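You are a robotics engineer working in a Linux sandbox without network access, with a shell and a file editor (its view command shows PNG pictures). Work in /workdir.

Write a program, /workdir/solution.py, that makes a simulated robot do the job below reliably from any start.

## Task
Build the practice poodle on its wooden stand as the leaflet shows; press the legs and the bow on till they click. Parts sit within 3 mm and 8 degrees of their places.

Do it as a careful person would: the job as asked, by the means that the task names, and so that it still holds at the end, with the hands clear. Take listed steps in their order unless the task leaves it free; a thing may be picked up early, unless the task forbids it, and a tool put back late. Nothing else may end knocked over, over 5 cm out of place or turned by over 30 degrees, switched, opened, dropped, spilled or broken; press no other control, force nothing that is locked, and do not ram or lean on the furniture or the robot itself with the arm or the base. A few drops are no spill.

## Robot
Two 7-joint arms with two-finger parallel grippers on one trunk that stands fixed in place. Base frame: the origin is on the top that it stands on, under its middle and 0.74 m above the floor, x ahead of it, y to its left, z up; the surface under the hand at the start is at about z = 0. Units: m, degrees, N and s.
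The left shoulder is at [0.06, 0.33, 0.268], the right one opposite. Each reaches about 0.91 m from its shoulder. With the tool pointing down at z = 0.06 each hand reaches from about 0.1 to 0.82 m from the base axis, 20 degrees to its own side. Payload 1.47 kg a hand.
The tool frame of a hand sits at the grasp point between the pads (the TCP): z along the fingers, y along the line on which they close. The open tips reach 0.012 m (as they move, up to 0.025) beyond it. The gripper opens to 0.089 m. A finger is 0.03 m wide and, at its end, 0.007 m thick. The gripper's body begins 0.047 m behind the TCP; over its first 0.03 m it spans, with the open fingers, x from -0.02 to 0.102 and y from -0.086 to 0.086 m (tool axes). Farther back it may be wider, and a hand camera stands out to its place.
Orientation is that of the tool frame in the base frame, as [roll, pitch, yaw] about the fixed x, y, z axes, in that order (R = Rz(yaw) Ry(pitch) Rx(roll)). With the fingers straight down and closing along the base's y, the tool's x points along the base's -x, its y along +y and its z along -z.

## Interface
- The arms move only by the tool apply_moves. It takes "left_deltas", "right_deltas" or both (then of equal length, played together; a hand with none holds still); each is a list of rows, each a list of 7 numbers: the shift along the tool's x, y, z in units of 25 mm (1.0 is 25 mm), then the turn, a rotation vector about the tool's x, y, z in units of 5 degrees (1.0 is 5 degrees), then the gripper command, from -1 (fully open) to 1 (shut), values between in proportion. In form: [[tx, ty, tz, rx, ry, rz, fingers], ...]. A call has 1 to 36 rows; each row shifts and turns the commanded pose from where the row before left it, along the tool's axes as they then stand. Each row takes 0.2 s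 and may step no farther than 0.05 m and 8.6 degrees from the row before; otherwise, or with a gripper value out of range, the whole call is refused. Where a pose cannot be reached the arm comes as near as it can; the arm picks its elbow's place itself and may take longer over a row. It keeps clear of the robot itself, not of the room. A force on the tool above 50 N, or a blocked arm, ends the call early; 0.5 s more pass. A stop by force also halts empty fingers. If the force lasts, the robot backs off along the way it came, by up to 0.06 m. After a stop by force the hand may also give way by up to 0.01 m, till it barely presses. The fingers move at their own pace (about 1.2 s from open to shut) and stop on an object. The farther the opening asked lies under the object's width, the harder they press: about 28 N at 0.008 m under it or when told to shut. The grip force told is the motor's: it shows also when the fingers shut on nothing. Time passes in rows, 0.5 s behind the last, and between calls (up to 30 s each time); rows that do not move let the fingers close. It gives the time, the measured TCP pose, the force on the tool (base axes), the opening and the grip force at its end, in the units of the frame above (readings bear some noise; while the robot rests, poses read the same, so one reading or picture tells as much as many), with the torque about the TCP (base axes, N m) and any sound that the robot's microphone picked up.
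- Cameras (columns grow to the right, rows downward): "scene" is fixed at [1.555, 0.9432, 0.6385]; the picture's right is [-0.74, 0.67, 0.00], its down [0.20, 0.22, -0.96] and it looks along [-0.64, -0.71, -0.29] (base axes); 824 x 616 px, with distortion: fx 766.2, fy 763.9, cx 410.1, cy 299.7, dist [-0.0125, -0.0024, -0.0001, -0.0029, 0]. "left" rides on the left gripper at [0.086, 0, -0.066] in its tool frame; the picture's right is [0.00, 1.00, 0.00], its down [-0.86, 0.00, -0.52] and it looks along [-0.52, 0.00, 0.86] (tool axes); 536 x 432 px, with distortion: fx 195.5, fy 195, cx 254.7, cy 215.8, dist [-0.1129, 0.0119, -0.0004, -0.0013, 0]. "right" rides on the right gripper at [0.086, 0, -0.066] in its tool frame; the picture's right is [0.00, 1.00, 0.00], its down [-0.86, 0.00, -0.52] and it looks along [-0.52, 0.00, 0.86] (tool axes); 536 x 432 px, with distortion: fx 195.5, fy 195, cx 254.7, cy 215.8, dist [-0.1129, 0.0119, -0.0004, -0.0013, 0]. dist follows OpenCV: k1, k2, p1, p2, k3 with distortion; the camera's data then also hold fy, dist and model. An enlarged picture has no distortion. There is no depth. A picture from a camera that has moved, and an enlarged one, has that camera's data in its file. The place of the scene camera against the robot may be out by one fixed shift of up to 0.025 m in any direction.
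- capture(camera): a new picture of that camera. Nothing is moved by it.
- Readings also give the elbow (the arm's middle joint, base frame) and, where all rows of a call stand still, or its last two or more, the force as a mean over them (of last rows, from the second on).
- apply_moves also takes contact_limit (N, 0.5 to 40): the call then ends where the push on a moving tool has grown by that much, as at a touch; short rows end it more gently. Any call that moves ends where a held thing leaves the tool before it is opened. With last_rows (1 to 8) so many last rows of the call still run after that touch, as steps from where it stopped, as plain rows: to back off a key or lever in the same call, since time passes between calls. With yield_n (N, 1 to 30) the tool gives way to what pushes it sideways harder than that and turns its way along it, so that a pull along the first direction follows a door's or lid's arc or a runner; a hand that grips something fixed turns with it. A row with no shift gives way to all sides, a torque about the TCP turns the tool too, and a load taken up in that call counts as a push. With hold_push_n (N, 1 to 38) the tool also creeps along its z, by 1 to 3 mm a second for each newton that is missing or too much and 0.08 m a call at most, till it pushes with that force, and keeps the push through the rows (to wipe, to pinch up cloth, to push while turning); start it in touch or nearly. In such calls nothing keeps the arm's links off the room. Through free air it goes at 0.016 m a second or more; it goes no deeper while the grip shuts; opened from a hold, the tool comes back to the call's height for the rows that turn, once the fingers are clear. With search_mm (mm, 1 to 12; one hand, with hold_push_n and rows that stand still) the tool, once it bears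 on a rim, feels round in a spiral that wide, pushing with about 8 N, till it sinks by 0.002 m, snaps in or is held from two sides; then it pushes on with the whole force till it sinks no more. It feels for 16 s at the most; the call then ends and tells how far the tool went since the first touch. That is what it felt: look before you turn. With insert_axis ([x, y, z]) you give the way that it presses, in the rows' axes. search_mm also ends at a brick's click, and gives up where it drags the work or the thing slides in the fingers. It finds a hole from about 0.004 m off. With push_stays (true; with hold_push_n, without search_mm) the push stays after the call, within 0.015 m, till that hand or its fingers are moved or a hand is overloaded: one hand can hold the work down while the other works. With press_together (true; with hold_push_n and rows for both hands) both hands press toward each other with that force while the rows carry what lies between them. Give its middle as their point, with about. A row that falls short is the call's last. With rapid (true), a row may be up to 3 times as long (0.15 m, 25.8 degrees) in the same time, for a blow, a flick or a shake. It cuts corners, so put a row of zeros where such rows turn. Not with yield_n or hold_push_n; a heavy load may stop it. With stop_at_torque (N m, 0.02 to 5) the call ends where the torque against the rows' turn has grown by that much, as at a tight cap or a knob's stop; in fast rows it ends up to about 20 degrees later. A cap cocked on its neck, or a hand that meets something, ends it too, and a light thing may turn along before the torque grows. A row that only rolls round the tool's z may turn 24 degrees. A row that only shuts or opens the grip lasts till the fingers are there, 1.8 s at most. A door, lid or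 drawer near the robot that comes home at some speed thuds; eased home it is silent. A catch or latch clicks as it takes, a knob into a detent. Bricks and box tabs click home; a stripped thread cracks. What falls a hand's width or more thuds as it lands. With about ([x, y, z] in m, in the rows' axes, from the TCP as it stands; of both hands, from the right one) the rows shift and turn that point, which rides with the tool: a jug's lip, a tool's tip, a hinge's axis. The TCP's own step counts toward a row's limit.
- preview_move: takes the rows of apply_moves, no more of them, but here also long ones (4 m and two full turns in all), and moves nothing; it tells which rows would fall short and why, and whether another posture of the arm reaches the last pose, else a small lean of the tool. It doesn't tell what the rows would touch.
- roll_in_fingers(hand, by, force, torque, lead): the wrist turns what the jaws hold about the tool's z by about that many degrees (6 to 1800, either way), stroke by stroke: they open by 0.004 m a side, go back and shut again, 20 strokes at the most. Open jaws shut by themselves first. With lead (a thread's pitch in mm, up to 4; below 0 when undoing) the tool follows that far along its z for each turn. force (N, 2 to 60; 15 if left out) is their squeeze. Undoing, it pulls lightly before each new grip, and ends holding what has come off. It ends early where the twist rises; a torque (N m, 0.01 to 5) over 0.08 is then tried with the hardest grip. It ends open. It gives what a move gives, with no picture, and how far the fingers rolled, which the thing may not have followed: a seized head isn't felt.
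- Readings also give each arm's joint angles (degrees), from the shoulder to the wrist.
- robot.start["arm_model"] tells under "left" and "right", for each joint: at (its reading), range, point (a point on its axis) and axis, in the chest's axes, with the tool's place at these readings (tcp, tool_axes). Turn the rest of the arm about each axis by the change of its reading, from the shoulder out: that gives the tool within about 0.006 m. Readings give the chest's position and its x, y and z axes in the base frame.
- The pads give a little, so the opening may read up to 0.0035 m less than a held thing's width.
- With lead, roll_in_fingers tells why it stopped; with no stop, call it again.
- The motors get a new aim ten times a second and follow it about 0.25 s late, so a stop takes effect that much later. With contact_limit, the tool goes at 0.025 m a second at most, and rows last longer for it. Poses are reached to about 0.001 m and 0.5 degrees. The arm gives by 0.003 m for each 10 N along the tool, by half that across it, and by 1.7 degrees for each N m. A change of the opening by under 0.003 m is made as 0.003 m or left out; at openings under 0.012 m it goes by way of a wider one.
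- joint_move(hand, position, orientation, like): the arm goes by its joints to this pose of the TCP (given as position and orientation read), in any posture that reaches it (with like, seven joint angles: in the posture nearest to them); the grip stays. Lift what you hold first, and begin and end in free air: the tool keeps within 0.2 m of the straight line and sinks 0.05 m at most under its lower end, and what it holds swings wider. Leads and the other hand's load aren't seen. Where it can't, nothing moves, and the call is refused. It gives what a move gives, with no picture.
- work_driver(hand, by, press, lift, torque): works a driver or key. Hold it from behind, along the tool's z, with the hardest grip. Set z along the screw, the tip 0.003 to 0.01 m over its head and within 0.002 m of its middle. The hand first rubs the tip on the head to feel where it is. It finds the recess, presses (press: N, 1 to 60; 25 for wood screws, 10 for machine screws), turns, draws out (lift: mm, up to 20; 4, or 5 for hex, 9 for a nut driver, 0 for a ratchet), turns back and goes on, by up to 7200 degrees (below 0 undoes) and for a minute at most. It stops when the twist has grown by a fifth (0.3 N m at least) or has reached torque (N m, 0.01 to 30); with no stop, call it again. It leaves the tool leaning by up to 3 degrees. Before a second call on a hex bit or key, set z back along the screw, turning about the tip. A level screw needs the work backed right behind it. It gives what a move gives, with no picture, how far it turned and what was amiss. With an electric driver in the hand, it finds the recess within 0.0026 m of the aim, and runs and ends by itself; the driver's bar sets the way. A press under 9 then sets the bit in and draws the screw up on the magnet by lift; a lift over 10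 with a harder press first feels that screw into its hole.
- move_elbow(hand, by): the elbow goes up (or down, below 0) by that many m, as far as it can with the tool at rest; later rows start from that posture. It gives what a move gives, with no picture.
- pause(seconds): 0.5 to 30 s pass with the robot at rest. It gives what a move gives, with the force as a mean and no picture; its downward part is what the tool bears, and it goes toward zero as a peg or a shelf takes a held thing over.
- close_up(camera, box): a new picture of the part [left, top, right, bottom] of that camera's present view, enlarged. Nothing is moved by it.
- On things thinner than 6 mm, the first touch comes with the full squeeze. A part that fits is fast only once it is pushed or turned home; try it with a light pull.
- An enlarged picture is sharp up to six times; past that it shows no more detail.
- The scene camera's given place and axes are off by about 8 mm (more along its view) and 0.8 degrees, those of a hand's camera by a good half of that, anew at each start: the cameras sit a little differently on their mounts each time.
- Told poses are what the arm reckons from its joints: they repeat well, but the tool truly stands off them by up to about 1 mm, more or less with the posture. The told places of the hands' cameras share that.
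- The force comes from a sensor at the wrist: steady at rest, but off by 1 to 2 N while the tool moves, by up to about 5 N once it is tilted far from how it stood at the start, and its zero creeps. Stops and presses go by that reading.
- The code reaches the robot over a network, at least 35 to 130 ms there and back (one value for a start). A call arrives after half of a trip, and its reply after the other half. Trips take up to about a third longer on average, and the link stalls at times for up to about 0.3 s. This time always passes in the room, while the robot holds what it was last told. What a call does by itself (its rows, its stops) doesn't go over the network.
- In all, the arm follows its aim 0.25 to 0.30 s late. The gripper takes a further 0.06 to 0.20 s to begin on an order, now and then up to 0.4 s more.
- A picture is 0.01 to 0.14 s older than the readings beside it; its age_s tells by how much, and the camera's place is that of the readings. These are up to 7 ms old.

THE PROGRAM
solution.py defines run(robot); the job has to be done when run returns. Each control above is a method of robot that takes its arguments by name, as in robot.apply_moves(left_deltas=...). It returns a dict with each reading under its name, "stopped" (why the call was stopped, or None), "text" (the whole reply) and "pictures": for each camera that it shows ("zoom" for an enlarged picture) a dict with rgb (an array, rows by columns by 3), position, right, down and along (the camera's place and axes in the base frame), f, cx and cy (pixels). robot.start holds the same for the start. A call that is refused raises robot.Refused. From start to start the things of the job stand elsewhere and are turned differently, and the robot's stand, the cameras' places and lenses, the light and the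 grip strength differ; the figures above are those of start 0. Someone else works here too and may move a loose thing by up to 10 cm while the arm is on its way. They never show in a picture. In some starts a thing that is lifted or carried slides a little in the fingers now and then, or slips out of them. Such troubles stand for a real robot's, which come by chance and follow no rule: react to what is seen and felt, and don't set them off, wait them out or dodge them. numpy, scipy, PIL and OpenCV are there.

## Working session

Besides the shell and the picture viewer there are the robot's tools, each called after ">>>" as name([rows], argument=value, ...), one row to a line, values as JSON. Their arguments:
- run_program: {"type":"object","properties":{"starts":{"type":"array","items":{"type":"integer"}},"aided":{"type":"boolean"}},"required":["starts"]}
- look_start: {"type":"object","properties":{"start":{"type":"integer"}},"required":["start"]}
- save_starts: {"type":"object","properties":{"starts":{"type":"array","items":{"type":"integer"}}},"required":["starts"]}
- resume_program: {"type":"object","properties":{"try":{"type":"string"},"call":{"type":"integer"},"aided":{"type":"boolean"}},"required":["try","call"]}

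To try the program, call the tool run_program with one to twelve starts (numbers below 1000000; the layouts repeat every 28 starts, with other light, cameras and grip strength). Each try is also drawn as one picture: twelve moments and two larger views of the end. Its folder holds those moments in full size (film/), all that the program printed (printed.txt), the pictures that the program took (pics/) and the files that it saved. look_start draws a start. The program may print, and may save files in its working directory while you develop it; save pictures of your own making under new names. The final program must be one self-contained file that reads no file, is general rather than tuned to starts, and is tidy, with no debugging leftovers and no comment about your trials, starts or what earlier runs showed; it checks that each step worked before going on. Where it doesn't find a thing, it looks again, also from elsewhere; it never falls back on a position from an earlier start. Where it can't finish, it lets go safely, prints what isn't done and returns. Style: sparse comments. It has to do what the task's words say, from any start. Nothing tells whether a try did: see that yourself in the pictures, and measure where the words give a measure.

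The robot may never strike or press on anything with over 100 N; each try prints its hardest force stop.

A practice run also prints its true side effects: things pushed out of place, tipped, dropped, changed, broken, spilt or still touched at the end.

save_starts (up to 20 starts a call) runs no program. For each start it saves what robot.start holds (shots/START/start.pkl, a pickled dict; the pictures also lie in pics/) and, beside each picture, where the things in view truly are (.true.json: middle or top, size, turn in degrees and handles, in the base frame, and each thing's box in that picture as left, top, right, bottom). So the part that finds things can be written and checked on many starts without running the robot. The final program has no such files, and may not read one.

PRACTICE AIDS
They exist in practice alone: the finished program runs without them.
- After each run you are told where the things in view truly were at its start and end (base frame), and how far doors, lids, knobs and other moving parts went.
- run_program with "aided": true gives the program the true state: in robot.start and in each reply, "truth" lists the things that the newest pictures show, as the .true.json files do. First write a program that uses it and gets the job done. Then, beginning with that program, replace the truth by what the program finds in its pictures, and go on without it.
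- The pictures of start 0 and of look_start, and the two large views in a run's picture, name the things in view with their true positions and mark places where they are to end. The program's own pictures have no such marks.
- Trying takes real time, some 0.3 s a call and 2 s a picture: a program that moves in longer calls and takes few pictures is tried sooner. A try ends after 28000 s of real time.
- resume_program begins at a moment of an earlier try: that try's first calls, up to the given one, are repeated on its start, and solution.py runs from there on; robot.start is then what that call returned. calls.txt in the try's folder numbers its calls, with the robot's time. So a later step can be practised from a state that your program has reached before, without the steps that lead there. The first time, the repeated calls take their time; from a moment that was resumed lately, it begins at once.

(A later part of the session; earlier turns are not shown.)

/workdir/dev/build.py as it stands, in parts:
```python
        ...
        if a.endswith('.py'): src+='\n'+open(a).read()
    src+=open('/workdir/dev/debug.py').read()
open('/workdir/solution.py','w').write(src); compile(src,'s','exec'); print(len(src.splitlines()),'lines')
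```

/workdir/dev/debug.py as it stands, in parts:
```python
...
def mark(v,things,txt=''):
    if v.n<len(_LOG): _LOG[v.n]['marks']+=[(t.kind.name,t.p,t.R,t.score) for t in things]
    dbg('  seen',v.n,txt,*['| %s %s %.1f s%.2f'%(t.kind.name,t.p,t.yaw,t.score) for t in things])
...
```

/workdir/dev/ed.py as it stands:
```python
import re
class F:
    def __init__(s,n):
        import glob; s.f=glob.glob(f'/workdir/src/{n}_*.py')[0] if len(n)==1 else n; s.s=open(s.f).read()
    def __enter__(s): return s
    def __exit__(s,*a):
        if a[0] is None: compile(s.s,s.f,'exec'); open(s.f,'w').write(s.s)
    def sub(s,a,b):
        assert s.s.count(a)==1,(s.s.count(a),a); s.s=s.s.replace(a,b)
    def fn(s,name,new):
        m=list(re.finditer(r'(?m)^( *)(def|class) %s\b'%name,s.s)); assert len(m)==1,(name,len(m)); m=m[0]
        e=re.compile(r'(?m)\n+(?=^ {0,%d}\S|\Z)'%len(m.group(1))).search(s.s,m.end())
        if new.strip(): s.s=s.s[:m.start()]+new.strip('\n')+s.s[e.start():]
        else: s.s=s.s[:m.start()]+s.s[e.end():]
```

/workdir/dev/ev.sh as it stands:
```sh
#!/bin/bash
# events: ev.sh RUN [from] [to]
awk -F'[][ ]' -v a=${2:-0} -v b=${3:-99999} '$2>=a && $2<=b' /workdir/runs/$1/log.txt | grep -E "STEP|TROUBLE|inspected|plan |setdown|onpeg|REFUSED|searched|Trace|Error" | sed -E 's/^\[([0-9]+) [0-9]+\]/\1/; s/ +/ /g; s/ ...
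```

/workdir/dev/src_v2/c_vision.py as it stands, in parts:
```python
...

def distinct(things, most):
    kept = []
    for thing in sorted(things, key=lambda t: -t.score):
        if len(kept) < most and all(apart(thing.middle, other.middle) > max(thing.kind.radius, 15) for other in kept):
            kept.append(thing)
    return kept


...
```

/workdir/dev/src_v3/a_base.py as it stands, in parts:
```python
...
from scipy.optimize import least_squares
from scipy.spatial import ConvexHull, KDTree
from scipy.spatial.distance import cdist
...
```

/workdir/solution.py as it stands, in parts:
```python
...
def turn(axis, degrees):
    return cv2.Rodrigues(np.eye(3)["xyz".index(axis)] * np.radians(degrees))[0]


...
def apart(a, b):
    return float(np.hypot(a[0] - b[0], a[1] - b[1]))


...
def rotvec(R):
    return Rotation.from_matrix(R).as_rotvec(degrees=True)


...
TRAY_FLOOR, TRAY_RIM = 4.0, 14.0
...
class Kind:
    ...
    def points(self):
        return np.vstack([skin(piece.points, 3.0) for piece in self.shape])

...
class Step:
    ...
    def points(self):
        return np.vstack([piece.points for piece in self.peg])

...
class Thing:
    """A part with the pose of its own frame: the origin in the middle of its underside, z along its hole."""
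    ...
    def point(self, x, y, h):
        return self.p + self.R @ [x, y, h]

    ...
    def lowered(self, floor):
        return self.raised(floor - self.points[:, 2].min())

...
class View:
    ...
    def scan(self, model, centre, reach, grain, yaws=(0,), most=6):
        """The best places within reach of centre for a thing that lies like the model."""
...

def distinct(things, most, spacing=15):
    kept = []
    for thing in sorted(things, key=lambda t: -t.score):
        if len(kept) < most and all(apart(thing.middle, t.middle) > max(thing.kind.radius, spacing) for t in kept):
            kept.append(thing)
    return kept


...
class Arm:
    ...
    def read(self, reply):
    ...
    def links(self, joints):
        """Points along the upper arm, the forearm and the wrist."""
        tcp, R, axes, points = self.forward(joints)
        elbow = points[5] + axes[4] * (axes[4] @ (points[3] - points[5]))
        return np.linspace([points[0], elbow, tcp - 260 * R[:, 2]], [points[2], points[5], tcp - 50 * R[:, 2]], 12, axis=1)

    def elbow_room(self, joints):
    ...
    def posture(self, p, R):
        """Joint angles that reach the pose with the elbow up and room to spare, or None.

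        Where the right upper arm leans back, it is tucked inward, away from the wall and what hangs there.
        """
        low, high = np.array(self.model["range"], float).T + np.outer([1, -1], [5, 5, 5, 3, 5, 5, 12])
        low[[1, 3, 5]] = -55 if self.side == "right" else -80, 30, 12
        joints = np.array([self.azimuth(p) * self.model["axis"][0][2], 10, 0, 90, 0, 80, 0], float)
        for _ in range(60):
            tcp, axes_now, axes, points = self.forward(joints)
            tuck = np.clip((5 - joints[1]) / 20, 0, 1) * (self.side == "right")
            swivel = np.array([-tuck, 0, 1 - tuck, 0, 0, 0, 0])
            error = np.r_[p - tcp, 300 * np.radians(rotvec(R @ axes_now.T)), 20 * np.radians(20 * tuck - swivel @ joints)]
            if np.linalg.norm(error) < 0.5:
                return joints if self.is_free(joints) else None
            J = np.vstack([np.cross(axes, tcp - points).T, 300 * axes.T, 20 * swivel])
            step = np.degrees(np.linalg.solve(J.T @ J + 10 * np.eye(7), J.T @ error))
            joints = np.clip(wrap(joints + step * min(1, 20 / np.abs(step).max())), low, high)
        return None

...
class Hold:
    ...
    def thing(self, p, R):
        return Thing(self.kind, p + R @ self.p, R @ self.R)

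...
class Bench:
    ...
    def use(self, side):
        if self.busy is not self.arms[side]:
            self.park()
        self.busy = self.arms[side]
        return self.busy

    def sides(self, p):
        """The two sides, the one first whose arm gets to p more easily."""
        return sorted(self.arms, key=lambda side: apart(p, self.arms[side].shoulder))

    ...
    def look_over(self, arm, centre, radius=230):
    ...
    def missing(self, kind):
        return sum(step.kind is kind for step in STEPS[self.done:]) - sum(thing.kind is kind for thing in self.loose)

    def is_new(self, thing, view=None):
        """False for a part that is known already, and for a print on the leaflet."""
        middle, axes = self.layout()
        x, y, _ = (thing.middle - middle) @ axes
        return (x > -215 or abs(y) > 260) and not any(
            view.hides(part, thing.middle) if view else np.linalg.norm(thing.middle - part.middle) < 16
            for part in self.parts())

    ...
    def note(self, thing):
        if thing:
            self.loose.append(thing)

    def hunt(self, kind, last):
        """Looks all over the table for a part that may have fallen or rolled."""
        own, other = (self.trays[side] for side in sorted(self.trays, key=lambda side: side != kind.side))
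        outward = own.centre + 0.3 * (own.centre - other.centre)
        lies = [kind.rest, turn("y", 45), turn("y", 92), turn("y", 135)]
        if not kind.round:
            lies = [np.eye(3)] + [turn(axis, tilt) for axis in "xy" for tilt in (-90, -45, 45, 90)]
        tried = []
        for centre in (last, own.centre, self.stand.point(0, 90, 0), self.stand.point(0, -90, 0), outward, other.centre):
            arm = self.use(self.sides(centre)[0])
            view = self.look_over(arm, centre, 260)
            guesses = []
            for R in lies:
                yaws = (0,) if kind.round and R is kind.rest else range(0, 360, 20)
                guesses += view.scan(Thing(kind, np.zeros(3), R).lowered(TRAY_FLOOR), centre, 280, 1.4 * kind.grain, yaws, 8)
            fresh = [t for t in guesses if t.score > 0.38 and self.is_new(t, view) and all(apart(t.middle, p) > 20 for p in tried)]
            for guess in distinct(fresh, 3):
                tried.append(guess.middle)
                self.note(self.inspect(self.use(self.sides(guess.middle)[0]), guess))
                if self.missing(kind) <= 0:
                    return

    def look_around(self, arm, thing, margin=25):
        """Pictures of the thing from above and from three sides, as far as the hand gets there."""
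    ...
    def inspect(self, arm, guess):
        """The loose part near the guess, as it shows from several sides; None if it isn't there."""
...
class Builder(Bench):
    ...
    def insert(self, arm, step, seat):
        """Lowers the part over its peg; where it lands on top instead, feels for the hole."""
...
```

```bash
cd /workdir && cat > /tmp/e.py <<'EOF'
import sys; sys.path.insert(0,'/workdir/dev')
from ed import F
with F('d') as f:
    f.sub('''        return np.linspace([points[0], elbow, tcp - 260 * R[:, 2]], [points[2], points[5], tcp - 50 * R[:, 2]], 12, axis=1)
''','''        wrist, palm = tcp - 260 * R[:, 2], tcp - 50 * R[:, 2]
        return np.linspace([points[0], elbow, wrist], [points[2], points[5], palm], 12, axis=1)
''')
    f.sub('''            error = np.r_[p - tcp, 300 * np.radians(rotvec(R @ axes_now.T)), 20 * np.radians(20 * tuck - swivel @ joints)]
''','''            angles = np.r_[300 * rotvec(R @ axes_now.T), 20 * (20 * tuck - swivel @ joints)]
            error = np.r_[p - tcp, np.radians(angles)]
''')
with F('c') as f:
    f.sub('def distinct(things, most, spacing=15):','def distinct(things, most):')
    f.sub('max(thing.kind.radius, spacing)','max(thing.kind.radius, 15)')
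with F('f') as f:
    f.fn('hunt','''
    def hunt(self, kind, last):
        """Looks all over the table for a part that may have fallen or rolled."""
        own, other = (self.trays[side].centre for side in sorted(self.trays, key=lambda side: side != kind.side))
        lies = [kind.rest, turn("y", 45), turn("y", 92), turn("y", 135)]
        if not kind.round:
            lies = [np.eye(3)] + [turn(axis, tilt) for axis in "xy" for tilt in (-90, -45, 45, 90)]
        tried = []
        for centre in last, own, self.stand.point(0, 90, 0), self.stand.point(0, -90, 0), 1.3 * own - 0.3 * other, other:
            view, guesses = self.look_over(self.use(self.sides(centre)[0]), centre, 260), []
            for R in lies:
                model = Thing(kind, np.zeros(3), R).lowered(TRAY_FLOOR)
                yaws = (0,) if kind.round and R is kind.rest else range(0, 360, 20)
                guesses += view.scan(model, centre, 280, 1.4 * kind.grain, yaws, 8)
            fresh = [guess for guess in guesses if guess.score > 0.38 and self.is_new(guess, view)
                     and all(apart(guess.middle, p) > 20 for p in tried)]
            mark(view, distinct(fresh, 3), "hunt")
            for guess in distinct(fresh, 3):
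                tried.append(guess.middle)
                self.note(self.inspect(self.use(self.sides(guess.middle)[0]), guess))
                if self.missing(kind) <= 0:
                    return
''')
    f.sub('''        for centre in last, own, self.stand.point(0, 90, 0), self.stand.point(0, -90, 0), 1.3 * own - 0.3 * other, other:
''','''        for centre in last, own, *(self.stand.point(0, y, 0) for y in (90, -90)), 1.3 * own - 0.3 * other, other:
''')
    f.fn('sides','''
    def nearer(self, p):
        return min(self.arms, key=lambda side: apart(p, self.arms[side].shoulder))
''')
    f.s=f.s.replace('self.sides(centre)[0]','self.nearer(centre)').replace('self.sides(guess.middle)[0]','self.nearer(guess.middle)')
EOF
python /tmp/e.py; grep -n "sides(" src/*.py; python dev/build.py final && awk 'length>120{print FILENAME":"FNR": "$0}' solution.py; python - <<'EOF'
import ast,re
s=open('/workdir/solution.py').read(); t=ast.parse(s)
names=set()
for n in ast.walk(t):
    if isinstance(n,(ast.Import,ast.ImportFrom)): names|={(a.asname or a.name) for a in n.names}
    if isinstance(n,(ast.FunctionDef,ast.ClassDef)): names.add(n.name)
for n in t.body:
    if isinstance(n,ast.Assign):
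        for x in ast.walk(n.targets[0]):
            if isinstance(x,ast.Name): names.add(x.id)
print([n for n in names if len(re.findall(r'\b%s\b'%n,s))<2])
for f in ast.walk(t):
    if isinstance(f,ast.FunctionDef):
        st={x.id for x in ast.walk(f) if isinstance(x,ast.Name) and isinstance(x.ctx,ast.Store)}|{a.arg for a in f.args.args}
        ld={x.id for x in ast.walk(f) if isinstance(x,ast.Name) and isinstance(x.ctx,ast.Load)}
        if st-ld-{'_','self'}: print(f.name,st-ld-{'_','self'})
EOF
```

```text
1540 lines
['KDTree', 'run']
```

```bash
cd /workdir && sed -i 's/from scipy.spatial import ConvexHull, KDTree/from scipy.spatial import ConvexHull/' src/a_base.py && python dev/build.py && grep -c drop_test solution.py; df -h /workdir | tail -1
```

```text
1608 lines
0
/dev/vda        252G   11G   71G  14% /
```

>>> run_program(starts=[27,34,38,39,45,47,48,49,50,51,52,29])

```text
start 27: the program ran to its end; ended at 732 s after 516 calls; force stops 0; side effects: none; picture: runs/030_start27/film.png
truly, at the start (base frame, m): poodle stand middle [0.523, 0.028, 0.019], turned 95.0 degrees; ankle pompom middle [0.533, -0.342, 0.018], turned 85.0 degrees; ankle pompom middle [0.538, -0.287, 0.018], turned 85.0 degrees; ankle pompom middle [0.542, -0.232, 0.018], turned 85.0 degrees; ankle pompom middle [0.547, -0.177, 0.018], turned 85.0 degrees; poodle body middle [0.399, -0.265, 0.064], turned 85.0 degrees; hip rosette middle [0.47, -0.336, 0.014], turned 85.0 degrees; hip rosette middle [0.475, -0.276, 0.014], turned 85.0 degrees; poodle tail middle [0.482, -0.172, 0.032], turned 85.0 degrees; tail pompom middle [0.48, -0.222, 0.02], turned 85.0 degrees; neck ruff middle [0.631, 0.228, 0.016], turned 85.0 degrees; poodle collar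 middle [0.656, 0.377, 0.01], turned 102.0 degrees; poodle head middle [0.443, 0.261, 0.041], turned 85.0 degrees; poodle ear middle [0.521, 0.228, 0.025], turned 85.0 degrees; poodle ear middle [0.563, 0.406, 0.025], turned 134.0 degrees; topknot middle [0.581, 0.336, 0.015], turned 149.0 degrees
truly, at the end (base frame, m): poodle stand middle [0.522, 0.027, 0.019], turned 95.0 degrees; ankle pompom middle [0.547, -0.019, 0.048], turned 105.0 degrees; ankle pompom middle [0.538, 0.077, 0.048], turned 60.0 degrees; ankle pompom middle [0.506, -0.021, 0.048], turned 74.0 degrees; ankle pompom middle [0.499, 0.073, 0.048], turned 89.0 degrees; poodle body middle [0.523, 0.027, 0.163], turned 94.0 degrees; hip rosette middle [0.54, -0.009, 0.176], turned 89.0 degrees; hip rosette middle [0.51, -0.012, 0.176], turned 45.0 degrees; poodle tail middle [0.528, -0.043, 0.192], turned 119.0 degrees; tail pompom middle [0.528, -0.044, 0.222], turned 104.0 degrees; neck ruff middle [0.519, 0.078, 0.184], turned 79.0 degrees; poodle collar middle [0.519, 0.079, 0.201], turned 15.0 degrees; poodle head middle [0.518, 0.095, 0.245], turned 94.0 degrees; poodle ear middle [0.485, 0.076, 0.233], turned 104.0 degrees; poodle ear middle [0.553, 0.081, 0.233], turned -131.0 degrees; topknot middle [0.519, 0.079, 0.259], turned 123.0 degrees
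real 1064 cpu 34 calls [516, 731.7] pics 163

start 34: the program ran to its end; ended at 1062 s after 651 calls; force stops 0; side effects: none; picture: runs/030_start34/film.png
truly, at the start (base frame, m): poodle stand middle [0.411, 0.02, 0.019], turned 128.0 degrees; ankle pompom middle [0.728, -0.222, 0.018], turned 132.0 degrees; ankle pompom middle [0.691, -0.181, 0.018], turned 132.0 degrees; ankle pompom middle [0.655, -0.14, 0.018], turned 132.0 degrees; ankle pompom middle [0.618, -0.099, 0.018], turned 132.0 degrees; poodle body middle [0.581, -0.267, 0.064], turned 132.0 degrees; hip rosette middle [0.681, -0.264, 0.014], turned 132.0 degrees; hip rosette middle [0.641, -0.22, 0.014], turned 132.0 degrees; poodle tail middle [0.57, -0.143, 0.032], turned 132.0 degrees; tail pompom middle [0.605, -0.179, 0.02], turned 132.0 degrees; neck ruff middle [0.372, 0.241, 0.016], turned 131.0 degrees; poodle collar middle [0.172, 0.356, 0.006], turned -9.0 degrees; poodle head middle [0.218, 0.128, 0.041], turned 131.0 degrees; poodle ear middle [0.296, 0.161, 0.025], turned 131.0 degrees; poodle ear middle [0.296, 0.244, 0.025], turned 41.0 degrees; topknot middle [0.158, 0.217, 0.015], turned 72.0 degrees
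truly, at the end (base frame, m): poodle stand middle [0.411, 0.02, 0.019], turned 128.0 degrees; ankle pompom middle [0.456, -0.006, 0.048], turned 156.0 degrees; ankle pompom middle [0.397, 0.069, 0.048], turned 55.0 degrees; ankle pompom middle [0.425, -0.031, 0.048], turned -175.0 degrees; ankle pompom middle [0.366, 0.044, 0.048], turned 130.0 degrees; poodle body middle [0.411, 0.019, 0.163], turned 129.0 degrees; hip rosette middle [0.447, 0.0, 0.176], turned 167.0 degrees; hip rosette middle [0.423, -0.02, 0.176], turned 156.0 degrees; poodle tail middle [0.456, -0.036, 0.192], turned 156.0 degrees; tail pompom middle [0.456, -0.036, 0.222], turned 156.0 degrees; neck ruff middle [0.379, 0.06, 0.184], turned 125.0 degrees; poodle collar middle [0.379, 0.059, 0.201], turned 0.0 degrees; poodle head middle [0.369, 0.072, 0.245], turned 128.0 degrees; poodle ear middle [0.352, 0.038, 0.233], turned 110.0 degrees; poodle ear middle [0.406, 0.081, 0.233], turned 5.0 degrees; topknot middle [0.379, 0.059, 0.259], turned 111.0 degrees
ankle pompom: the ankle pompom has moved
ankle pompom: stopped in row 6 (right hand): the held thing left the tool; the commanded pose is now the measured one
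collar: the right arm fell short
topknot: the right arm fell short
topknot: joint_move was refused: it found no way there; nothing moved
real 1444 cpu 160 calls [651, 1061.5] pics 205

start 38: the program ran to its end; ended at 750 s after 522 calls; force stops 0; side effects: none; picture: runs/030_start38/film.png
truly, at the start (base frame, m): poodle stand middle [0.476, 0.098, 0.019], turned 91.0 degrees; ankle pompom middle [0.511, -0.308, 0.018], turned 87.0 degrees; ankle pompom middle [0.514, -0.253, 0.018], turned 87.0 degrees; ankle pompom middle [0.516, -0.198, 0.018], turned 87.0 degrees; ankle pompom middle [0.519, -0.143, 0.018], turned 87.0 degrees; poodle body middle [0.374, -0.236, 0.064], turned 87.0 degrees; hip rosette middle [0.448, -0.305, 0.014], turned 87.0 degrees; hip rosette middle [0.451, -0.245, 0.014], turned 87.0 degrees; poodle tail middle [0.454, -0.14, 0.032], turned 87.0 degrees; tail pompom middle [0.454, -0.19, 0.02], turned 87.0 degrees; neck ruff middle [0.607, 0.283, 0.016], turned 86.0 degrees; poodle collar middle [0.581, 0.371, 0.01], turned -17.0 degrees; poodle head middle [0.419, 0.314, 0.041], turned 86.0 degrees; poodle ear middle [0.496, 0.282, 0.025], turned 86.0 degrees; poodle ear middle [0.518, 0.319, 0.025], turned -154.0 degrees; topknot middle [0.476, 0.429, 0.015], turned 109.0 degrees
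truly, at the end (base frame, m): poodle stand middle [0.475, 0.097, 0.019], turned 91.0 degrees; ankle pompom middle [0.496, 0.05, 0.048], turned 109.0 degrees; ankle pompom middle [0.494, 0.146, 0.048], turned 59.0 degrees; ankle pompom middle [0.457, 0.049, 0.048], turned 89.0 degrees; ankle pompom middle [0.454, 0.145, 0.048], turned 88.0 degrees; poodle body middle [0.476, 0.098, 0.163], turned 91.0 degrees; hip rosette middle [0.492, 0.061, 0.176], turned 88.0 degrees; hip rosette middle [0.462, 0.06, 0.176], turned 152.0 degrees; poodle tail middle [0.478, 0.027, 0.192], turned 103.0 degrees; tail pompom middle [0.477, 0.028, 0.222], turned 119.0 degrees; neck ruff middle [0.474, 0.15, 0.184], turned 57.0 degrees; poodle collar middle [0.475, 0.149, 0.201], turned -76.0 degrees; poodle head middle [0.475, 0.167, 0.245], turned 91.0 degrees; poodle ear middle [0.441, 0.149, 0.233], turned 72.0 degrees; poodle ear middle [0.509, 0.151, 0.233], turned -139.0 degrees; topknot middle [0.475, 0.15, 0.259], turned 66.0 degrees
hip rosette: the hip rosette has moved
real 1020 cpu 40 calls [522, 750.3] pics 175

start 39: the program ran to its end; ended at 710 s after 489 calls; force stops 0; side effects: none; picture: runs/030_start39/film.png
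truly, at the start (base frame, m): poodle stand middle [0.465, 0.025, 0.019], turned 88.0 degrees; ankle pompom middle [0.48, -0.345, 0.018], turned 86.0 degrees; ankle pompom middle [0.484, -0.29, 0.018], turned 86.0 degrees; ankle pompom middle [0.488, -0.235, 0.018], turned 86.0 degrees; ankle pompom middle [0.493, -0.18, 0.018], turned 86.0 degrees; poodle body middle [0.345, -0.269, 0.064], turned 86.0 degrees; hip rosette middle [0.417, -0.34, 0.014], turned 86.0 degrees; hip rosette middle [0.422, -0.28, 0.014], turned 86.0 degrees; poodle tail middle [0.428, -0.175, 0.032], turned 86.0 degrees; tail pompom middle [0.426, -0.225, 0.02], turned 86.0 degrees; neck ruff middle [0.597, 0.238, 0.016], turned 91.0 degrees; poodle collar middle [0.421, 0.4, 0.01], turned -27.0 degrees; poodle head middle [0.407, 0.252, 0.041], turned 91.0 degrees; poodle ear middle [0.488, 0.226, 0.025], turned 91.0 degrees; poodle ear middle [0.403, 0.344, 0.025], turned 151.0 degrees; topknot middle [0.499, 0.396, 0.015], turned -119.0 degrees
truly, at the end (base frame, m): poodle stand middle [0.465, 0.025, 0.019], turned 87.0 degrees; ankle pompom middle [0.483, -0.024, 0.048], turned 97.0 degrees; ankle pompom middle [0.487, 0.072, 0.048], turned 53.0 degrees; ankle pompom middle [0.443, -0.022, 0.048], turned 78.0 degrees; ankle pompom middle [0.447, 0.074, 0.048], turned 83.0 degrees; poodle body middle [0.465, 0.025, 0.163], turned 87.0 degrees; hip rosette middle [0.478, -0.013, 0.176], turned 83.0 degrees; hip rosette middle [0.447, -0.012, 0.176], turned 39.0 degrees; poodle tail middle [0.462, -0.046, 0.192], turned 97.0 degrees; tail pompom middle [0.462, -0.046, 0.222], turned 118.0 degrees; neck ruff middle [0.467, 0.076, 0.184], turned 71.0 degrees; poodle collar middle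 [0.467, 0.077, 0.201], turned -152.0 degrees; poodle head middle [0.468, 0.093, 0.245], turned 87.0 degrees; poodle ear middle [0.433, 0.078, 0.233], turned 97.0 degrees; poodle ear middle [0.501, 0.075, 0.233], turned 147.0 degrees; topknot middle [0.466, 0.077, 0.259], turned 118.0 degrees
real 988 cpu 39 calls [489, 710.4] pics 163

start 45: the program ran to its end; ended at 763 s after 535 calls; force stops 0; side effects: none; picture: runs/030_start45/film.png
truly, at the start (base frame, m): poodle stand middle [0.545, -0.003, 0.019], turned 81.0 degrees; ankle pompom middle [0.541, -0.376, 0.018], turned 81.0 degrees; ankle pompom middle [0.55, -0.322, 0.018], turned 81.0 degrees; ankle pompom middle [0.558, -0.267, 0.018], turned 81.0 degrees; ankle pompom middle [0.567, -0.213, 0.018], turned 81.0 degrees; poodle body middle [0.413, -0.29, 0.064], turned 81.0 degrees; hip rosette middle [0.479, -0.366, 0.014], turned 81.0 degrees; hip rosette middle [0.488, -0.307, 0.014], turned 81.0 degrees; poodle tail middle [0.503, -0.203, 0.032], turned 81.0 degrees; tail pompom middle [0.497, -0.253, 0.02], turned 81.0 degrees; neck ruff middle [0.636, 0.188, 0.016], turned 86.0 degrees; poodle collar middle [0.627, 0.282, 0.01], turned 92.0 degrees; poodle head middle [0.448, 0.219, 0.041], turned 86.0 degrees; poodle ear middle [0.526, 0.186, 0.025], turned 86.0 degrees; poodle ear middle [0.473, 0.373, 0.025], turned -95.0 degrees; topknot middle [0.484, 0.313, 0.015], turned -37.0 degrees
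truly, at the end (base frame, m): poodle stand middle [0.545, -0.004, 0.019], turned 81.0 degrees; ankle pompom middle [0.557, -0.055, 0.048], turned 83.0 degrees; ankle pompom middle [0.572, 0.041, 0.048], turned 41.0 degrees; ankle pompom middle [0.518, -0.048, 0.048], turned 71.0 degrees; ankle pompom middle [0.532, 0.046, 0.048], turned 71.0 degrees; poodle body middle [0.546, -0.004, 0.163], turned 81.0 degrees; hip rosette middle [0.555, -0.043, 0.176], turned 72.0 degrees; hip rosette middle [0.524, -0.039, 0.176], turned 27.0 degrees; poodle tail middle [0.535, -0.074, 0.192], turned 103.0 degrees; tail pompom middle [0.535, -0.074, 0.222], turned 87.0 degrees; neck ruff middle [0.554, 0.047, 0.184], turned 62.0 degrees; poodle collar middle [0.554, 0.047, 0.201], turned 53.0 degrees; poodle head middle [0.556, 0.064, 0.245], turned 81.0 degrees; poodle ear middle [0.52, 0.053, 0.233], turned 92.0 degrees; poodle ear middle [0.588, 0.043, 0.233], turned -15.0 degrees; topknot middle [0.554, 0.048, 0.259], turned -61.0 degrees
real 1058 cpu 47 calls [535, 762.9] pics 171

start 47: the program ran to its end; ended at 786 s after 519 calls; force stops 0; side effects: none; picture: runs/030_start47/film.png
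truly, at the start (base frame, m): poodle stand middle [0.519, -0.005, 0.019], turned 88.0 degrees; ankle pompom middle [0.529, -0.371, 0.018], turned 84.0 degrees; ankle pompom middle [0.535, -0.316, 0.018], turned 84.0 degrees; ankle pompom middle [0.541, -0.261, 0.018], turned 84.0 degrees; ankle pompom middle [0.547, -0.207, 0.018], turned 84.0 degrees; poodle body middle [0.397, -0.291, 0.064], turned 84.0 degrees; hip rosette middle [0.467, -0.364, 0.014], turned 84.0 degrees; hip rosette middle [0.473, -0.304, 0.014], turned 84.0 degrees; poodle tail middle [0.482, -0.2, 0.032], turned 84.0 degrees; tail pompom middle [0.479, -0.25, 0.02], turned 84.0 degrees; neck ruff middle [0.622, 0.215, 0.016], turned 84.0 degrees; poodle collar middle [0.48, 0.39, 0.01], turned -175.0 degrees; poodle head middle [0.435, 0.25, 0.041], turned 84.0 degrees; poodle ear middle [0.512, 0.216, 0.025], turned 84.0 degrees; poodle ear middle [0.558, 0.252, 0.025], turned 130.0 degrees; topknot middle [0.642, 0.436, 0.011], turned -53.0 degrees
truly, at the end (base frame, m): poodle stand middle [0.522, 0.0, 0.019], turned 90.0 degrees; ankle pompom middle [0.543, -0.048, 0.048], turned 98.0 degrees; ankle pompom middle [0.542, 0.049, 0.048], turned 52.0 degrees; ankle pompom middle [0.502, -0.047, 0.048], turned 67.0 degrees; ankle pompom middle [0.502, 0.048, 0.048], turned 83.0 degrees; poodle body middle [0.523, 0.001, 0.163], turned 90.0 degrees; hip rosette middle [0.538, -0.037, 0.176], turned 82.0 degrees; hip rosette middle [0.507, -0.037, 0.176], turned 60.0 degrees; poodle tail middle [0.523, -0.07, 0.192], turned 115.0 degrees; tail pompom middle [0.523, -0.07, 0.222], turned 99.0 degrees; neck ruff middle [0.523, 0.053, 0.184], turned 59.0 degrees; poodle collar middle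 [0.522, 0.053, 0.201], turned 66.0 degrees; poodle head middle [0.522, 0.069, 0.245], turned 90.0 degrees; poodle ear middle [0.488, 0.053, 0.233], turned 99.0 degrees; poodle ear middle [0.557, 0.053, 0.233], turned 147.0 degrees; topknot middle [0.523, 0.053, 0.259], turned -158.0 degrees
hip rosette: the hip rosette has moved
real 1119 cpu 46 calls [519, 786.0] pics 171

start 48: the program ran to its end; ended at 1004 s after 629 calls; force stops 0; side effects: none; picture: runs/030_start48/film.png
truly, at the start (base frame, m): poodle stand middle [0.498, 0.096, 0.019], turned 91.0 degrees; ankle pompom middle [0.583, -0.288, 0.018], turned 90.0 degrees; ankle pompom middle [0.582, -0.233, 0.018], turned 90.0 degrees; ankle pompom middle [0.582, -0.178, 0.018], turned 90.0 degrees; ankle pompom middle [0.582, -0.123, 0.018], turned 90.0 degrees; poodle body middle [0.442, -0.224, 0.064], turned 90.0 degrees; hip rosette middle [0.52, -0.289, 0.014], turned 90.0 degrees; hip rosette middle [0.519, -0.229, 0.014], turned 90.0 degrees; poodle tail middle [0.517, -0.124, 0.032], turned 90.0 degrees; tail pompom middle [0.519, -0.174, 0.02], turned 90.0 degrees; neck ruff middle [0.604, 0.282, 0.016], turned 90.0 degrees; poodle collar middle [0.442, 0.521, 0.006], turned 83.0 degrees; poodle head middle [0.414, 0.3, 0.041], turned 90.0 degrees; poodle ear middle [0.494, 0.273, 0.025], turned 90.0 degrees; poodle ear middle [0.615, 0.449, 0.025], turned 127.0 degrees; topknot middle [0.468, 0.416, 0.015], turned -172.0 degrees
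truly, at the end (base frame, m): poodle stand middle [0.498, 0.096, 0.019], turned 91.0 degrees; ankle pompom middle [0.518, 0.048, 0.048], turned 107.0 degrees; ankle pompom middle [0.517, 0.144, 0.048], turned 47.0 degrees; ankle pompom middle [0.478, 0.047, 0.048], turned 77.0 degrees; ankle pompom middle [0.477, 0.143, 0.048], turned 78.0 degrees; poodle body middle [0.498, 0.095, 0.163], turned 91.0 degrees; hip rosette middle [0.514, 0.058, 0.176], turned 91.0 degrees; hip rosette middle [0.483, 0.057, 0.176], turned 62.0 degrees; poodle tail middle [0.499, 0.024, 0.192], turned 106.0 degrees; tail pompom middle [0.499, 0.024, 0.222], turned -25.0 degrees; neck ruff middle [0.497, 0.147, 0.184], turned 60.0 degrees; poodle collar middle [0.497, 0.147, 0.201], turned 24.0 degrees; poodle head middle [0.497, 0.163, 0.245], turned 91.0 degrees; poodle ear middle [0.463, 0.146, 0.233], turned 89.0 degrees; poodle ear middle [0.532, 0.147, 0.233], turned -143.0 degrees; topknot middle [0.497, 0.146, 0.259], turned 143.0 degrees
body: the place for the body was not found
real 1329 cpu 106 calls [629, 1003.8] pics 204

start 49: the program ran to its end; ended at 841 s after 562 calls; force stops 0; side effects: none; picture: runs/030_start49/film.png
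truly, at the start (base frame, m): poodle stand middle [0.481, -0.055, 0.019], turned 144.0 degrees; ankle pompom middle [0.738, -0.291, 0.018], turned 132.0 degrees; ankle pompom middle [0.701, -0.25, 0.018], turned 132.0 degrees; ankle pompom middle [0.665, -0.209, 0.018], turned 132.0 degrees; ankle pompom middle [0.628, -0.168, 0.018], turned 132.0 degrees; poodle body middle [0.59, -0.336, 0.064], turned 132.0 degrees; hip rosette middle [0.691, -0.333, 0.014], turned 132.0 degrees; hip rosette middle [0.651, -0.288, 0.014], turned 132.0 degrees; poodle tail middle [0.58, -0.211, 0.032], turned 132.0 degrees; tail pompom middle [0.614, -0.247, 0.02], turned 132.0 degrees; neck ruff middle [0.386, 0.172, 0.016], turned 132.0 degrees; poodle collar middle [0.31, 0.248, 0.01], turned -113.0 degrees; poodle head middle [0.233, 0.058, 0.041], turned 132.0 degrees; poodle ear middle [0.31, 0.092, 0.025], turned 132.0 degrees; poodle ear middle [0.24, 0.311, 0.021], turned 123.0 degrees; topknot middle [0.183, 0.191, 0.015], turned 132.0 degrees
truly, at the end (base frame, m): poodle stand middle [0.478, -0.057, 0.019], turned 145.0 degrees; ankle pompom middle [0.529, -0.068, 0.048], turned 170.0 degrees; ankle pompom middle [0.451, -0.014, 0.048], turned -175.0 degrees; ankle pompom middle [0.505, -0.101, 0.048], turned 171.0 degrees; ankle pompom middle [0.428, -0.045, 0.048], turned -174.0 degrees; poodle body middle [0.479, -0.057, 0.163], turned 145.0 degrees; hip rosette middle [0.518, -0.067, 0.176], turned -174.0 degrees; hip rosette middle [0.501, -0.092, 0.176], turned 140.0 degrees; poodle tail middle [0.536, -0.098, 0.192], turned 131.0 degrees; tail pompom middle [0.537, -0.098, 0.222], turned 141.0 degrees; neck ruff middle [0.436, -0.027, 0.184], turned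 111.0 degrees; poodle collar middle [0.437, -0.028, 0.201], turned -131.0 degrees; poodle head middle [0.423, -0.018, 0.245], turned 145.0 degrees; poodle ear middle [0.417, -0.055, 0.233], turned 47.0 degrees; poodle ear middle [0.457, 0.001, 0.233], turned 44.0 degrees; topknot middle [0.437, -0.027, 0.259], turned 67.0 degrees
hip rosette: the hip rosette has moved
real 1169 cpu 63 calls [562, 841.0] pics 175

start 50: the program ran to its end; ended at 728 s after 511 calls; force stops 0; side effects: none; picture: runs/030_start50/film.png
truly, at the start (base frame, m): poodle stand middle [0.496, 0.044, 0.019], turned 79.0 degrees; ankle pompom middle [0.488, -0.335, 0.018], turned 83.0 degrees; ankle pompom middle [0.494, -0.28, 0.018], turned 83.0 degrees; ankle pompom middle [0.501, -0.226, 0.018], turned 83.0 degrees; ankle pompom middle [0.507, -0.171, 0.018], turned 83.0 degrees; poodle body middle [0.356, -0.254, 0.064], turned 83.0 degrees; hip rosette middle [0.425, -0.328, 0.014], turned 83.0 degrees; hip rosette middle [0.432, -0.268, 0.014], turned 83.0 degrees; poodle tail middle [0.442, -0.164, 0.032], turned 83.0 degrees; tail pompom middle [0.439, -0.214, 0.02], turned 83.0 degrees; neck ruff middle [0.599, 0.236, 0.016], turned 83.0 degrees; poodle collar middle [0.639, 0.389, 0.01], turned -148.0 degrees; poodle head middle [0.412, 0.274, 0.041], turned 83.0 degrees; poodle ear middle [0.489, 0.239, 0.025], turned 83.0 degrees; poodle ear middle [0.612, 0.463, 0.021], turned -101.0 degrees; topknot middle [0.472, 0.402, 0.015], turned -127.0 degrees
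truly, at the end (base frame, m): poodle stand middle [0.496, 0.044, 0.019], turned 79.0 degrees; ankle pompom middle [0.506, -0.007, 0.048], turned 85.0 degrees; ankle pompom middle [0.525, 0.087, 0.048], turned 40.0 degrees; ankle pompom middle [0.466, 0.001, 0.048], turned 71.0 degrees; ankle pompom middle [0.486, 0.095, 0.048], turned 70.0 degrees; poodle body middle [0.496, 0.044, 0.163], turned 78.0 degrees; hip rosette middle [0.503, 0.004, 0.176], turned 71.0 degrees; hip rosette middle [0.473, 0.01, 0.176], turned 27.0 degrees; poodle tail middle [0.482, -0.026, 0.192], turned 87.0 degrees; tail pompom middle [0.482, -0.026, 0.222], turned 102.0 degrees; neck ruff middle [0.507, 0.094, 0.184], turned 73.0 degrees; poodle collar middle [0.507, 0.094, 0.201], turned 110.0 degrees; poodle head middle [0.51, 0.111, 0.245], turned 78.0 degrees; poodle ear middle [0.473, 0.102, 0.233], turned 88.0 degrees; poodle ear middle [0.54, 0.088, 0.233], turned -127.0 degrees; topknot middle [0.506, 0.095, 0.259], turned 145.0 degrees
real 1018 cpu 35 calls [511, 728.1] pics 163

start 51: the program ran to its end; ended at 792 s after 517 calls; force stops 0; side effects: none; picture: runs/030_start51/film.png
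truly, at the start (base frame, m): poodle stand middle [0.517, 0.1, 0.019], turned 90.0 degrees; ankle pompom middle [0.549, -0.298, 0.018], turned 86.0 degrees; ankle pompom middle [0.554, -0.243, 0.018], turned 86.0 degrees; ankle pompom middle [0.558, -0.188, 0.018], turned 86.0 degrees; ankle pompom middle [0.562, -0.133, 0.018], turned 86.0 degrees; poodle body middle [0.415, -0.222, 0.064], turned 86.0 degrees; hip rosette middle [0.487, -0.293, 0.014], turned 86.0 degrees; hip rosette middle [0.491, -0.233, 0.014], turned 86.0 degrees; poodle tail middle [0.497, -0.128, 0.032], turned 86.0 degrees; tail pompom middle [0.495, -0.178, 0.02], turned 86.0 degrees; neck ruff middle [0.635, 0.286, 0.016], turned 86.0 degrees; poodle collar middle [0.637, 0.375, 0.01], turned 33.0 degrees; poodle head middle [0.446, 0.316, 0.041], turned 86.0 degrees; poodle ear middle [0.524, 0.284, 0.025], turned 86.0 degrees; poodle ear middle [0.524, 0.469, 0.025], turned 15.0 degrees; topknot middle [0.575, 0.419, 0.015], turned -3.0 degrees
truly, at the end (base frame, m): poodle stand middle [0.517, 0.1, 0.019], turned 90.0 degrees; ankle pompom middle [0.537, 0.052, 0.048], turned 100.0 degrees; ankle pompom middle [0.537, 0.148, 0.048], turned 55.0 degrees; ankle pompom middle [0.497, 0.052, 0.048], turned 86.0 degrees; ankle pompom middle [0.497, 0.148, 0.048], turned 84.0 degrees; poodle body middle [0.517, 0.1, 0.163], turned 89.0 degrees; hip rosette middle [0.532, 0.062, 0.176], turned 85.0 degrees; hip rosette middle [0.502, 0.063, 0.176], turned 54.0 degrees; poodle tail middle [0.517, 0.03, 0.192], turned 100.0 degrees; tail pompom middle [0.516, 0.03, 0.222], turned 115.0 degrees; neck ruff middle [0.517, 0.152, 0.184], turned 55.0 degrees; poodle collar middle [0.517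, 0.152, 0.201], turned 18.0 degrees; poodle head middle [0.518, 0.169, 0.245], turned 89.0 degrees; poodle ear middle [0.483, 0.153, 0.233], turned 87.0 degrees; poodle ear middle [0.552, 0.152, 0.233], turned 106.0 degrees; topknot middle [0.518, 0.152, 0.259], turned -31.0 degrees
real 1122 cpu 35 calls [517, 791.5] pics 163

start 52: the program ran to its end; ended at 742 s after 540 calls; force stops 0; side effects: none; picture: runs/030_start52/film.png
truly, at the start (base frame, m): poodle stand middle [0.528, 0.018, 0.019], turned 88.0 degrees; ankle pompom middle [0.611, -0.367, 0.018], turned 94.0 degrees; ankle pompom middle [0.608, -0.312, 0.018], turned 94.0 degrees; ankle pompom middle [0.604, -0.257, 0.018], turned 94.0 degrees; ankle pompom middle [0.6, -0.202, 0.018], turned 94.0 degrees; poodle body middle [0.467, -0.311, 0.064], turned 94.0 degrees; hip rosette middle [0.548, -0.371, 0.014], turned 94.0 degrees; hip rosette middle [0.544, -0.311, 0.014], turned 94.0 degrees; poodle tail middle [0.536, -0.207, 0.032], turned 94.0 degrees; tail pompom middle [0.541, -0.256, 0.02], turned 94.0 degrees; neck ruff middle [0.622, 0.213, 0.016], turned 91.0 degrees; poodle collar middle [0.583, 0.278, 0.01], turned 11.0 degrees; poodle head middle [0.432, 0.226, 0.041], turned 91.0 degrees; poodle ear middle [0.512, 0.201, 0.025], turned 91.0 degrees; poodle ear middle [0.531, 0.269, 0.025], turned -21.0 degrees; topknot middle [0.43, 0.356, 0.015], turned -5.0 degrees
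truly, at the end (base frame, m): poodle stand middle [0.528, 0.018, 0.019], turned 88.0 degrees; ankle pompom middle [0.547, -0.031, 0.048], turned 107.0 degrees; ankle pompom middle [0.55, 0.065, 0.048], turned 152.0 degrees; ankle pompom middle [0.507, -0.03, 0.048], turned 61.0 degrees; ankle pompom middle [0.509, 0.066, 0.048], turned 76.0 degrees; poodle body middle [0.529, 0.018, 0.163], turned 88.0 degrees; hip rosette middle [0.542, -0.02, 0.176], turned 83.0 degrees; hip rosette middle [0.512, -0.019, 0.176], turned 107.0 degrees; poodle tail middle [0.527, -0.053, 0.192], turned 122.0 degrees; tail pompom middle [0.527, -0.053, 0.222], turned 106.0 degrees; neck ruff middle [0.53, 0.069, 0.184], turned 73.0 degrees; poodle collar middle [0.53, 0.07, 0.201], turned -21.0 degrees; poodle head middle [0.53, 0.086, 0.245], turned 88.0 degrees; poodle ear middle [0.496, 0.071, 0.233], turned 101.0 degrees; poodle ear middle [0.564, 0.069, 0.233], turned -38.0 degrees; topknot middle [0.53, 0.07, 0.259], turned -97.0 degrees
hip rosette: the place for the hip rosette was not found
real 1031 cpu 38 calls [540, 742.1] pics 178

start 29: the program ran to its end; ended at 776 s after 522 calls; force stops 0; side effects: none; picture: runs/030_start29/film.png
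truly, at the start (base frame, m): poodle stand middle [0.556, 0.023, 0.019], turned 84.0 degrees; ankle pompom middle [0.597, -0.364, 0.018], turned 87.0 degrees; ankle pompom middle [0.6, -0.309, 0.018], turned 87.0 degrees; ankle pompom middle [0.603, -0.254, 0.018], turned 87.0 degrees; ankle pompom middle [0.606, -0.199, 0.018], turned 87.0 degrees; poodle body middle [0.461, -0.291, 0.064], turned 87.0 degrees; hip rosette middle [0.534, -0.361, 0.014], turned 87.0 degrees; hip rosette middle [0.537, -0.301, 0.014], turned 87.0 degrees; poodle tail middle [0.541, -0.196, 0.032], turned 87.0 degrees; tail pompom middle [0.54, -0.246, 0.02], turned 87.0 degrees; neck ruff middle [0.642, 0.231, 0.016], turned 88.0 degrees; poodle collar middle [0.518, 0.35, 0.01], turned 50.0 degrees; poodle head middle [0.453, 0.252, 0.041], turned 88.0 degrees; poodle ear middle [0.532, 0.224, 0.025], turned 88.0 degrees; poodle ear middle [0.648, 0.388, 0.025], turned 57.0 degrees; topknot middle [0.584, 0.342, 0.015], turned -115.0 degrees
truly, at the end (base frame, m): poodle stand middle [0.555, 0.023, 0.019], turned 84.0 degrees; ankle pompom middle [0.57, -0.026, 0.048], turned 96.0 degrees; ankle pompom middle [0.58, 0.069, 0.048], turned 28.0 degrees; ankle pompom middle [0.531, -0.023, 0.048], turned 81.0 degrees; ankle pompom middle [0.541, 0.073, 0.048], turned 81.0 degrees; poodle body middle [0.556, 0.022, 0.163], turned 84.0 degrees; hip rosette middle [0.567, -0.017, 0.176], turned 81.0 degrees; hip rosette middle [0.537, -0.014, 0.176], turned 35.0 degrees; poodle tail middle [0.548, -0.048, 0.192], turned 125.0 degrees; tail pompom middle [0.548, -0.048, 0.222], turned 96.0 degrees; neck ruff middle [0.562, 0.074, 0.184], turned 69.0 degrees; poodle collar middle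 [0.562, 0.074, 0.201], turned 30.0 degrees; poodle head middle [0.562, 0.09, 0.245], turned 84.0 degrees; poodle ear middle [0.527, 0.077, 0.233], turned 97.0 degrees; poodle ear middle [0.595, 0.071, 0.233], turned 112.0 degrees; topknot middle [0.561, 0.074, 0.259], turned -136.0 degrees
ankle pompom: the ankle pompom has moved
real 1098 cpu 40 calls [522, 775.8] pics 171
```

```bash
cd /workdir; cp -r src dev/src_v4; for r in runs/030_*; do echo -n "$r snaps at steps: "; awk '/STEP/{s=$4} /snap/{printf "%s ",s}' $r/log.txt; echo -n " | other sounds: "; grep -o "'heard': '[^']*'" $r/log.txt | sort | uniq -c | tr '\n' ' ' | cut -c1-150; echo -n " searches: "; grep -c searched $r/log.txt; done; dev/ev.sh 030_start34 | cut -c1-420
```

```text
runs/030_start27 snaps at steps: 0 1 2 3 19  | other sounds:       5 'heard': 'snap' 
 searches: 1
runs/030_start29 snaps at steps: 0 1 2 3 19  | other sounds:       5 'heard': 'snap' 
 searches: 3
runs/030_start34 snaps at steps: 0 1 2 3 19  | other sounds:       5 'heard': 'snap'       1 'heard': 'thud' 
 searches: 1
runs/030_start38 snaps at steps: 0 1 2 3 19  | other sounds:       5 'heard': 'snap' 
 searches: 0
runs/030_start39 snaps at steps: 0 1 2 3 19  | other sounds:       5 'heard': 'snap' 
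 searches: 1
runs/030_start45 snaps at steps: 0 1 2 3 19  | other sounds:       5 'heard': 'snap' 
 searches: 0
runs/030_start47 snaps at steps: 0 1 2 3 19  | other sounds:       5 'heard': 'snap' 
 searches: 2
runs/030_start48 snaps at steps: 0 1 2 3 19  | other sounds:       5 'heard': 'snap' 
 searches: 0
runs/030_start49 snaps at steps: 0 1 2 3 19  | other sounds:       5 'heard': 'snap' 
 searches: 1
runs/030_start50 snaps at steps: 0 1 2 3 19  | other sounds:       5 'heard': 'snap' 
 searches: 0
runs/030_start51 snaps at steps: 0 1 2 3 19  | other sounds:       5 'heard': 'snap' 
 searches: 2
runs/030_start52 snaps at steps: 0 1 2 3 19  | other sounds:       5 'heard': 'snap' 
 searches: 0

33 STEP 0 leg; 35 plan right 0 0.0 [0. 0. 75] clear [9.5, 24] tilt 0.0
62 STEP 1 leg; 64 plan right 0 0.0 [0. 0. 75] clear [9.5, 24] tilt 0.0
94 STEP 2 leg; 96 plan right 0 2.0 [-11 -0. 73] clear [17, 9.2] tilt 0.0
124 STEP 3 leg; 126 plan right 0 2.0 [-11 -0. 73] clear [24, 14] tilt 0.0
156 STEP 4 ankle pompom; 158 plan right 0 1.5 [0. 0. 38] clear [12, 4.4] tilt 0.0; 163 T the ankle pompom has moved
164 STEP 4 ankle pompom; 177 I [644 -82 17] tilt 0.0 sunk 0.0 0.88 ; 177 plan right 0 1.5 [0. 0. 38] clear [8.4, 4.4] tilt 0.0
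197 STEP 5 ankle pompom; 200 plan right 0 1.5 [0. 0. 38] clear [12, 4.4] tilt 0.0
221 STEP 6 ankle pompom; 224 plan right 0 1.5 [0. 0. 38] clear [12, 4.4] tilt 0.0; 237 T stopped in row 6 (right hand): the held thing left the tool; the commanded pose is n
239 STEP 6 ankle pompom; 250 onpeg [-1.8 0.3 42] 0.05 ; 268 I [433 14 31] tilt 0.0 sunk 0.0 0.71 ; 268 plan right 0 6.0 [-6.5 0. 38 ] clear [6.5, 5.2] tilt 0.0
289 STEP 7 ankle pompom; 292 plan right 0 1.5 [0. 0. 38] clear [14, 4.4] tilt 0.0
312 STEP 8 body; 315 plan right 0 0.0 [8. 0. 49] clear [24, 24] tilt 0.0
334 STEP 9 hip rosette; 336 plan right 0 0.0 [0. 0. 27] clear [8.8, 6.0] tilt 0.0
354 STEP 10 hip rosette; 356 plan right 0 0.0 [0. 0. 27] clear [16, 5.1] tilt 0.0
374 STEP 11 tail; 376 plan right 0 0.0 [0. 0. 46] clear [10, 4.6] tilt 0.0
394 STEP 12 tail pompom; 396 plan right 0 0.0 [0. 0. 31] clear [14, 16] tilt 0.0
414 STEP 13 neck ruff; 417 plan left 0 2.75 [2.1 0. 27] clear [22, 11] tilt 0.0; 435 searched [-0.3 1.4 4.8]
439 STEP 14 collar; 441 plan right 0 8.0 [13 -0. 29] clear [4.6, 4.5] tilt 0.0; 447 T the right arm fell short
448 STEP 14 collar; 457 plan left 0 10 [15 0. 28] clear [4.0, 4.0] tilt 0.0
476 STEP 15 head; 479 plan left 0 2.0 [10 0. 67] clear [24, 24] tilt 0.0
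498 STEP 16 ear; 500 plan right 0 1.5 [6. -0. 33] clear [11, 6.6] tilt 0.0
520 STEP 17 ear; 523 plan right 0 1.5 [-6. -0. 33] clear [24, 6.6] tilt 0.0
543 STEP 18 topknot; 546 plan right 0 2.5 [10 0. 27] clear [8.5, 12] tilt 0.0; 551 T the right arm fell short
552 STEP 18 topknot; 561 plan right 0 0.0 [0. 0. 27] clear [5.4, 13] tilt 0.0; 565 REFUSED joint_move it found no way there; nothing moved {'hand': 'right', 'position': ; 569 REFUSED joint_move it found no way there; nothing moved {'hand': 'right', 'position': ; 569 T joint_move was refused: it found no way there; nothing moved
570 STEP 18 topknot; 575 plan left 0 8.5 [15 0. 25] clear [7.3, 10] tilt 0.0
594 STEP 19 bow; 596 plan right 1 0.75 [-0. 10 20] clear [3.5, 24] tilt 0.0; 611 setdown [555 -251 10] [-0. -0.3 -0. ]; 622 I [554 -241 10] tilt 0.0 sunk 0.0 0.77 
622 STEP 19 bow; 625 plan right 0 2.25 [-16 0. 18] clear [20, 8.1] tilt 90; 636 REFUSED joint_move it found no way there; nothing moved {'hand': 'right', 'position': 
```

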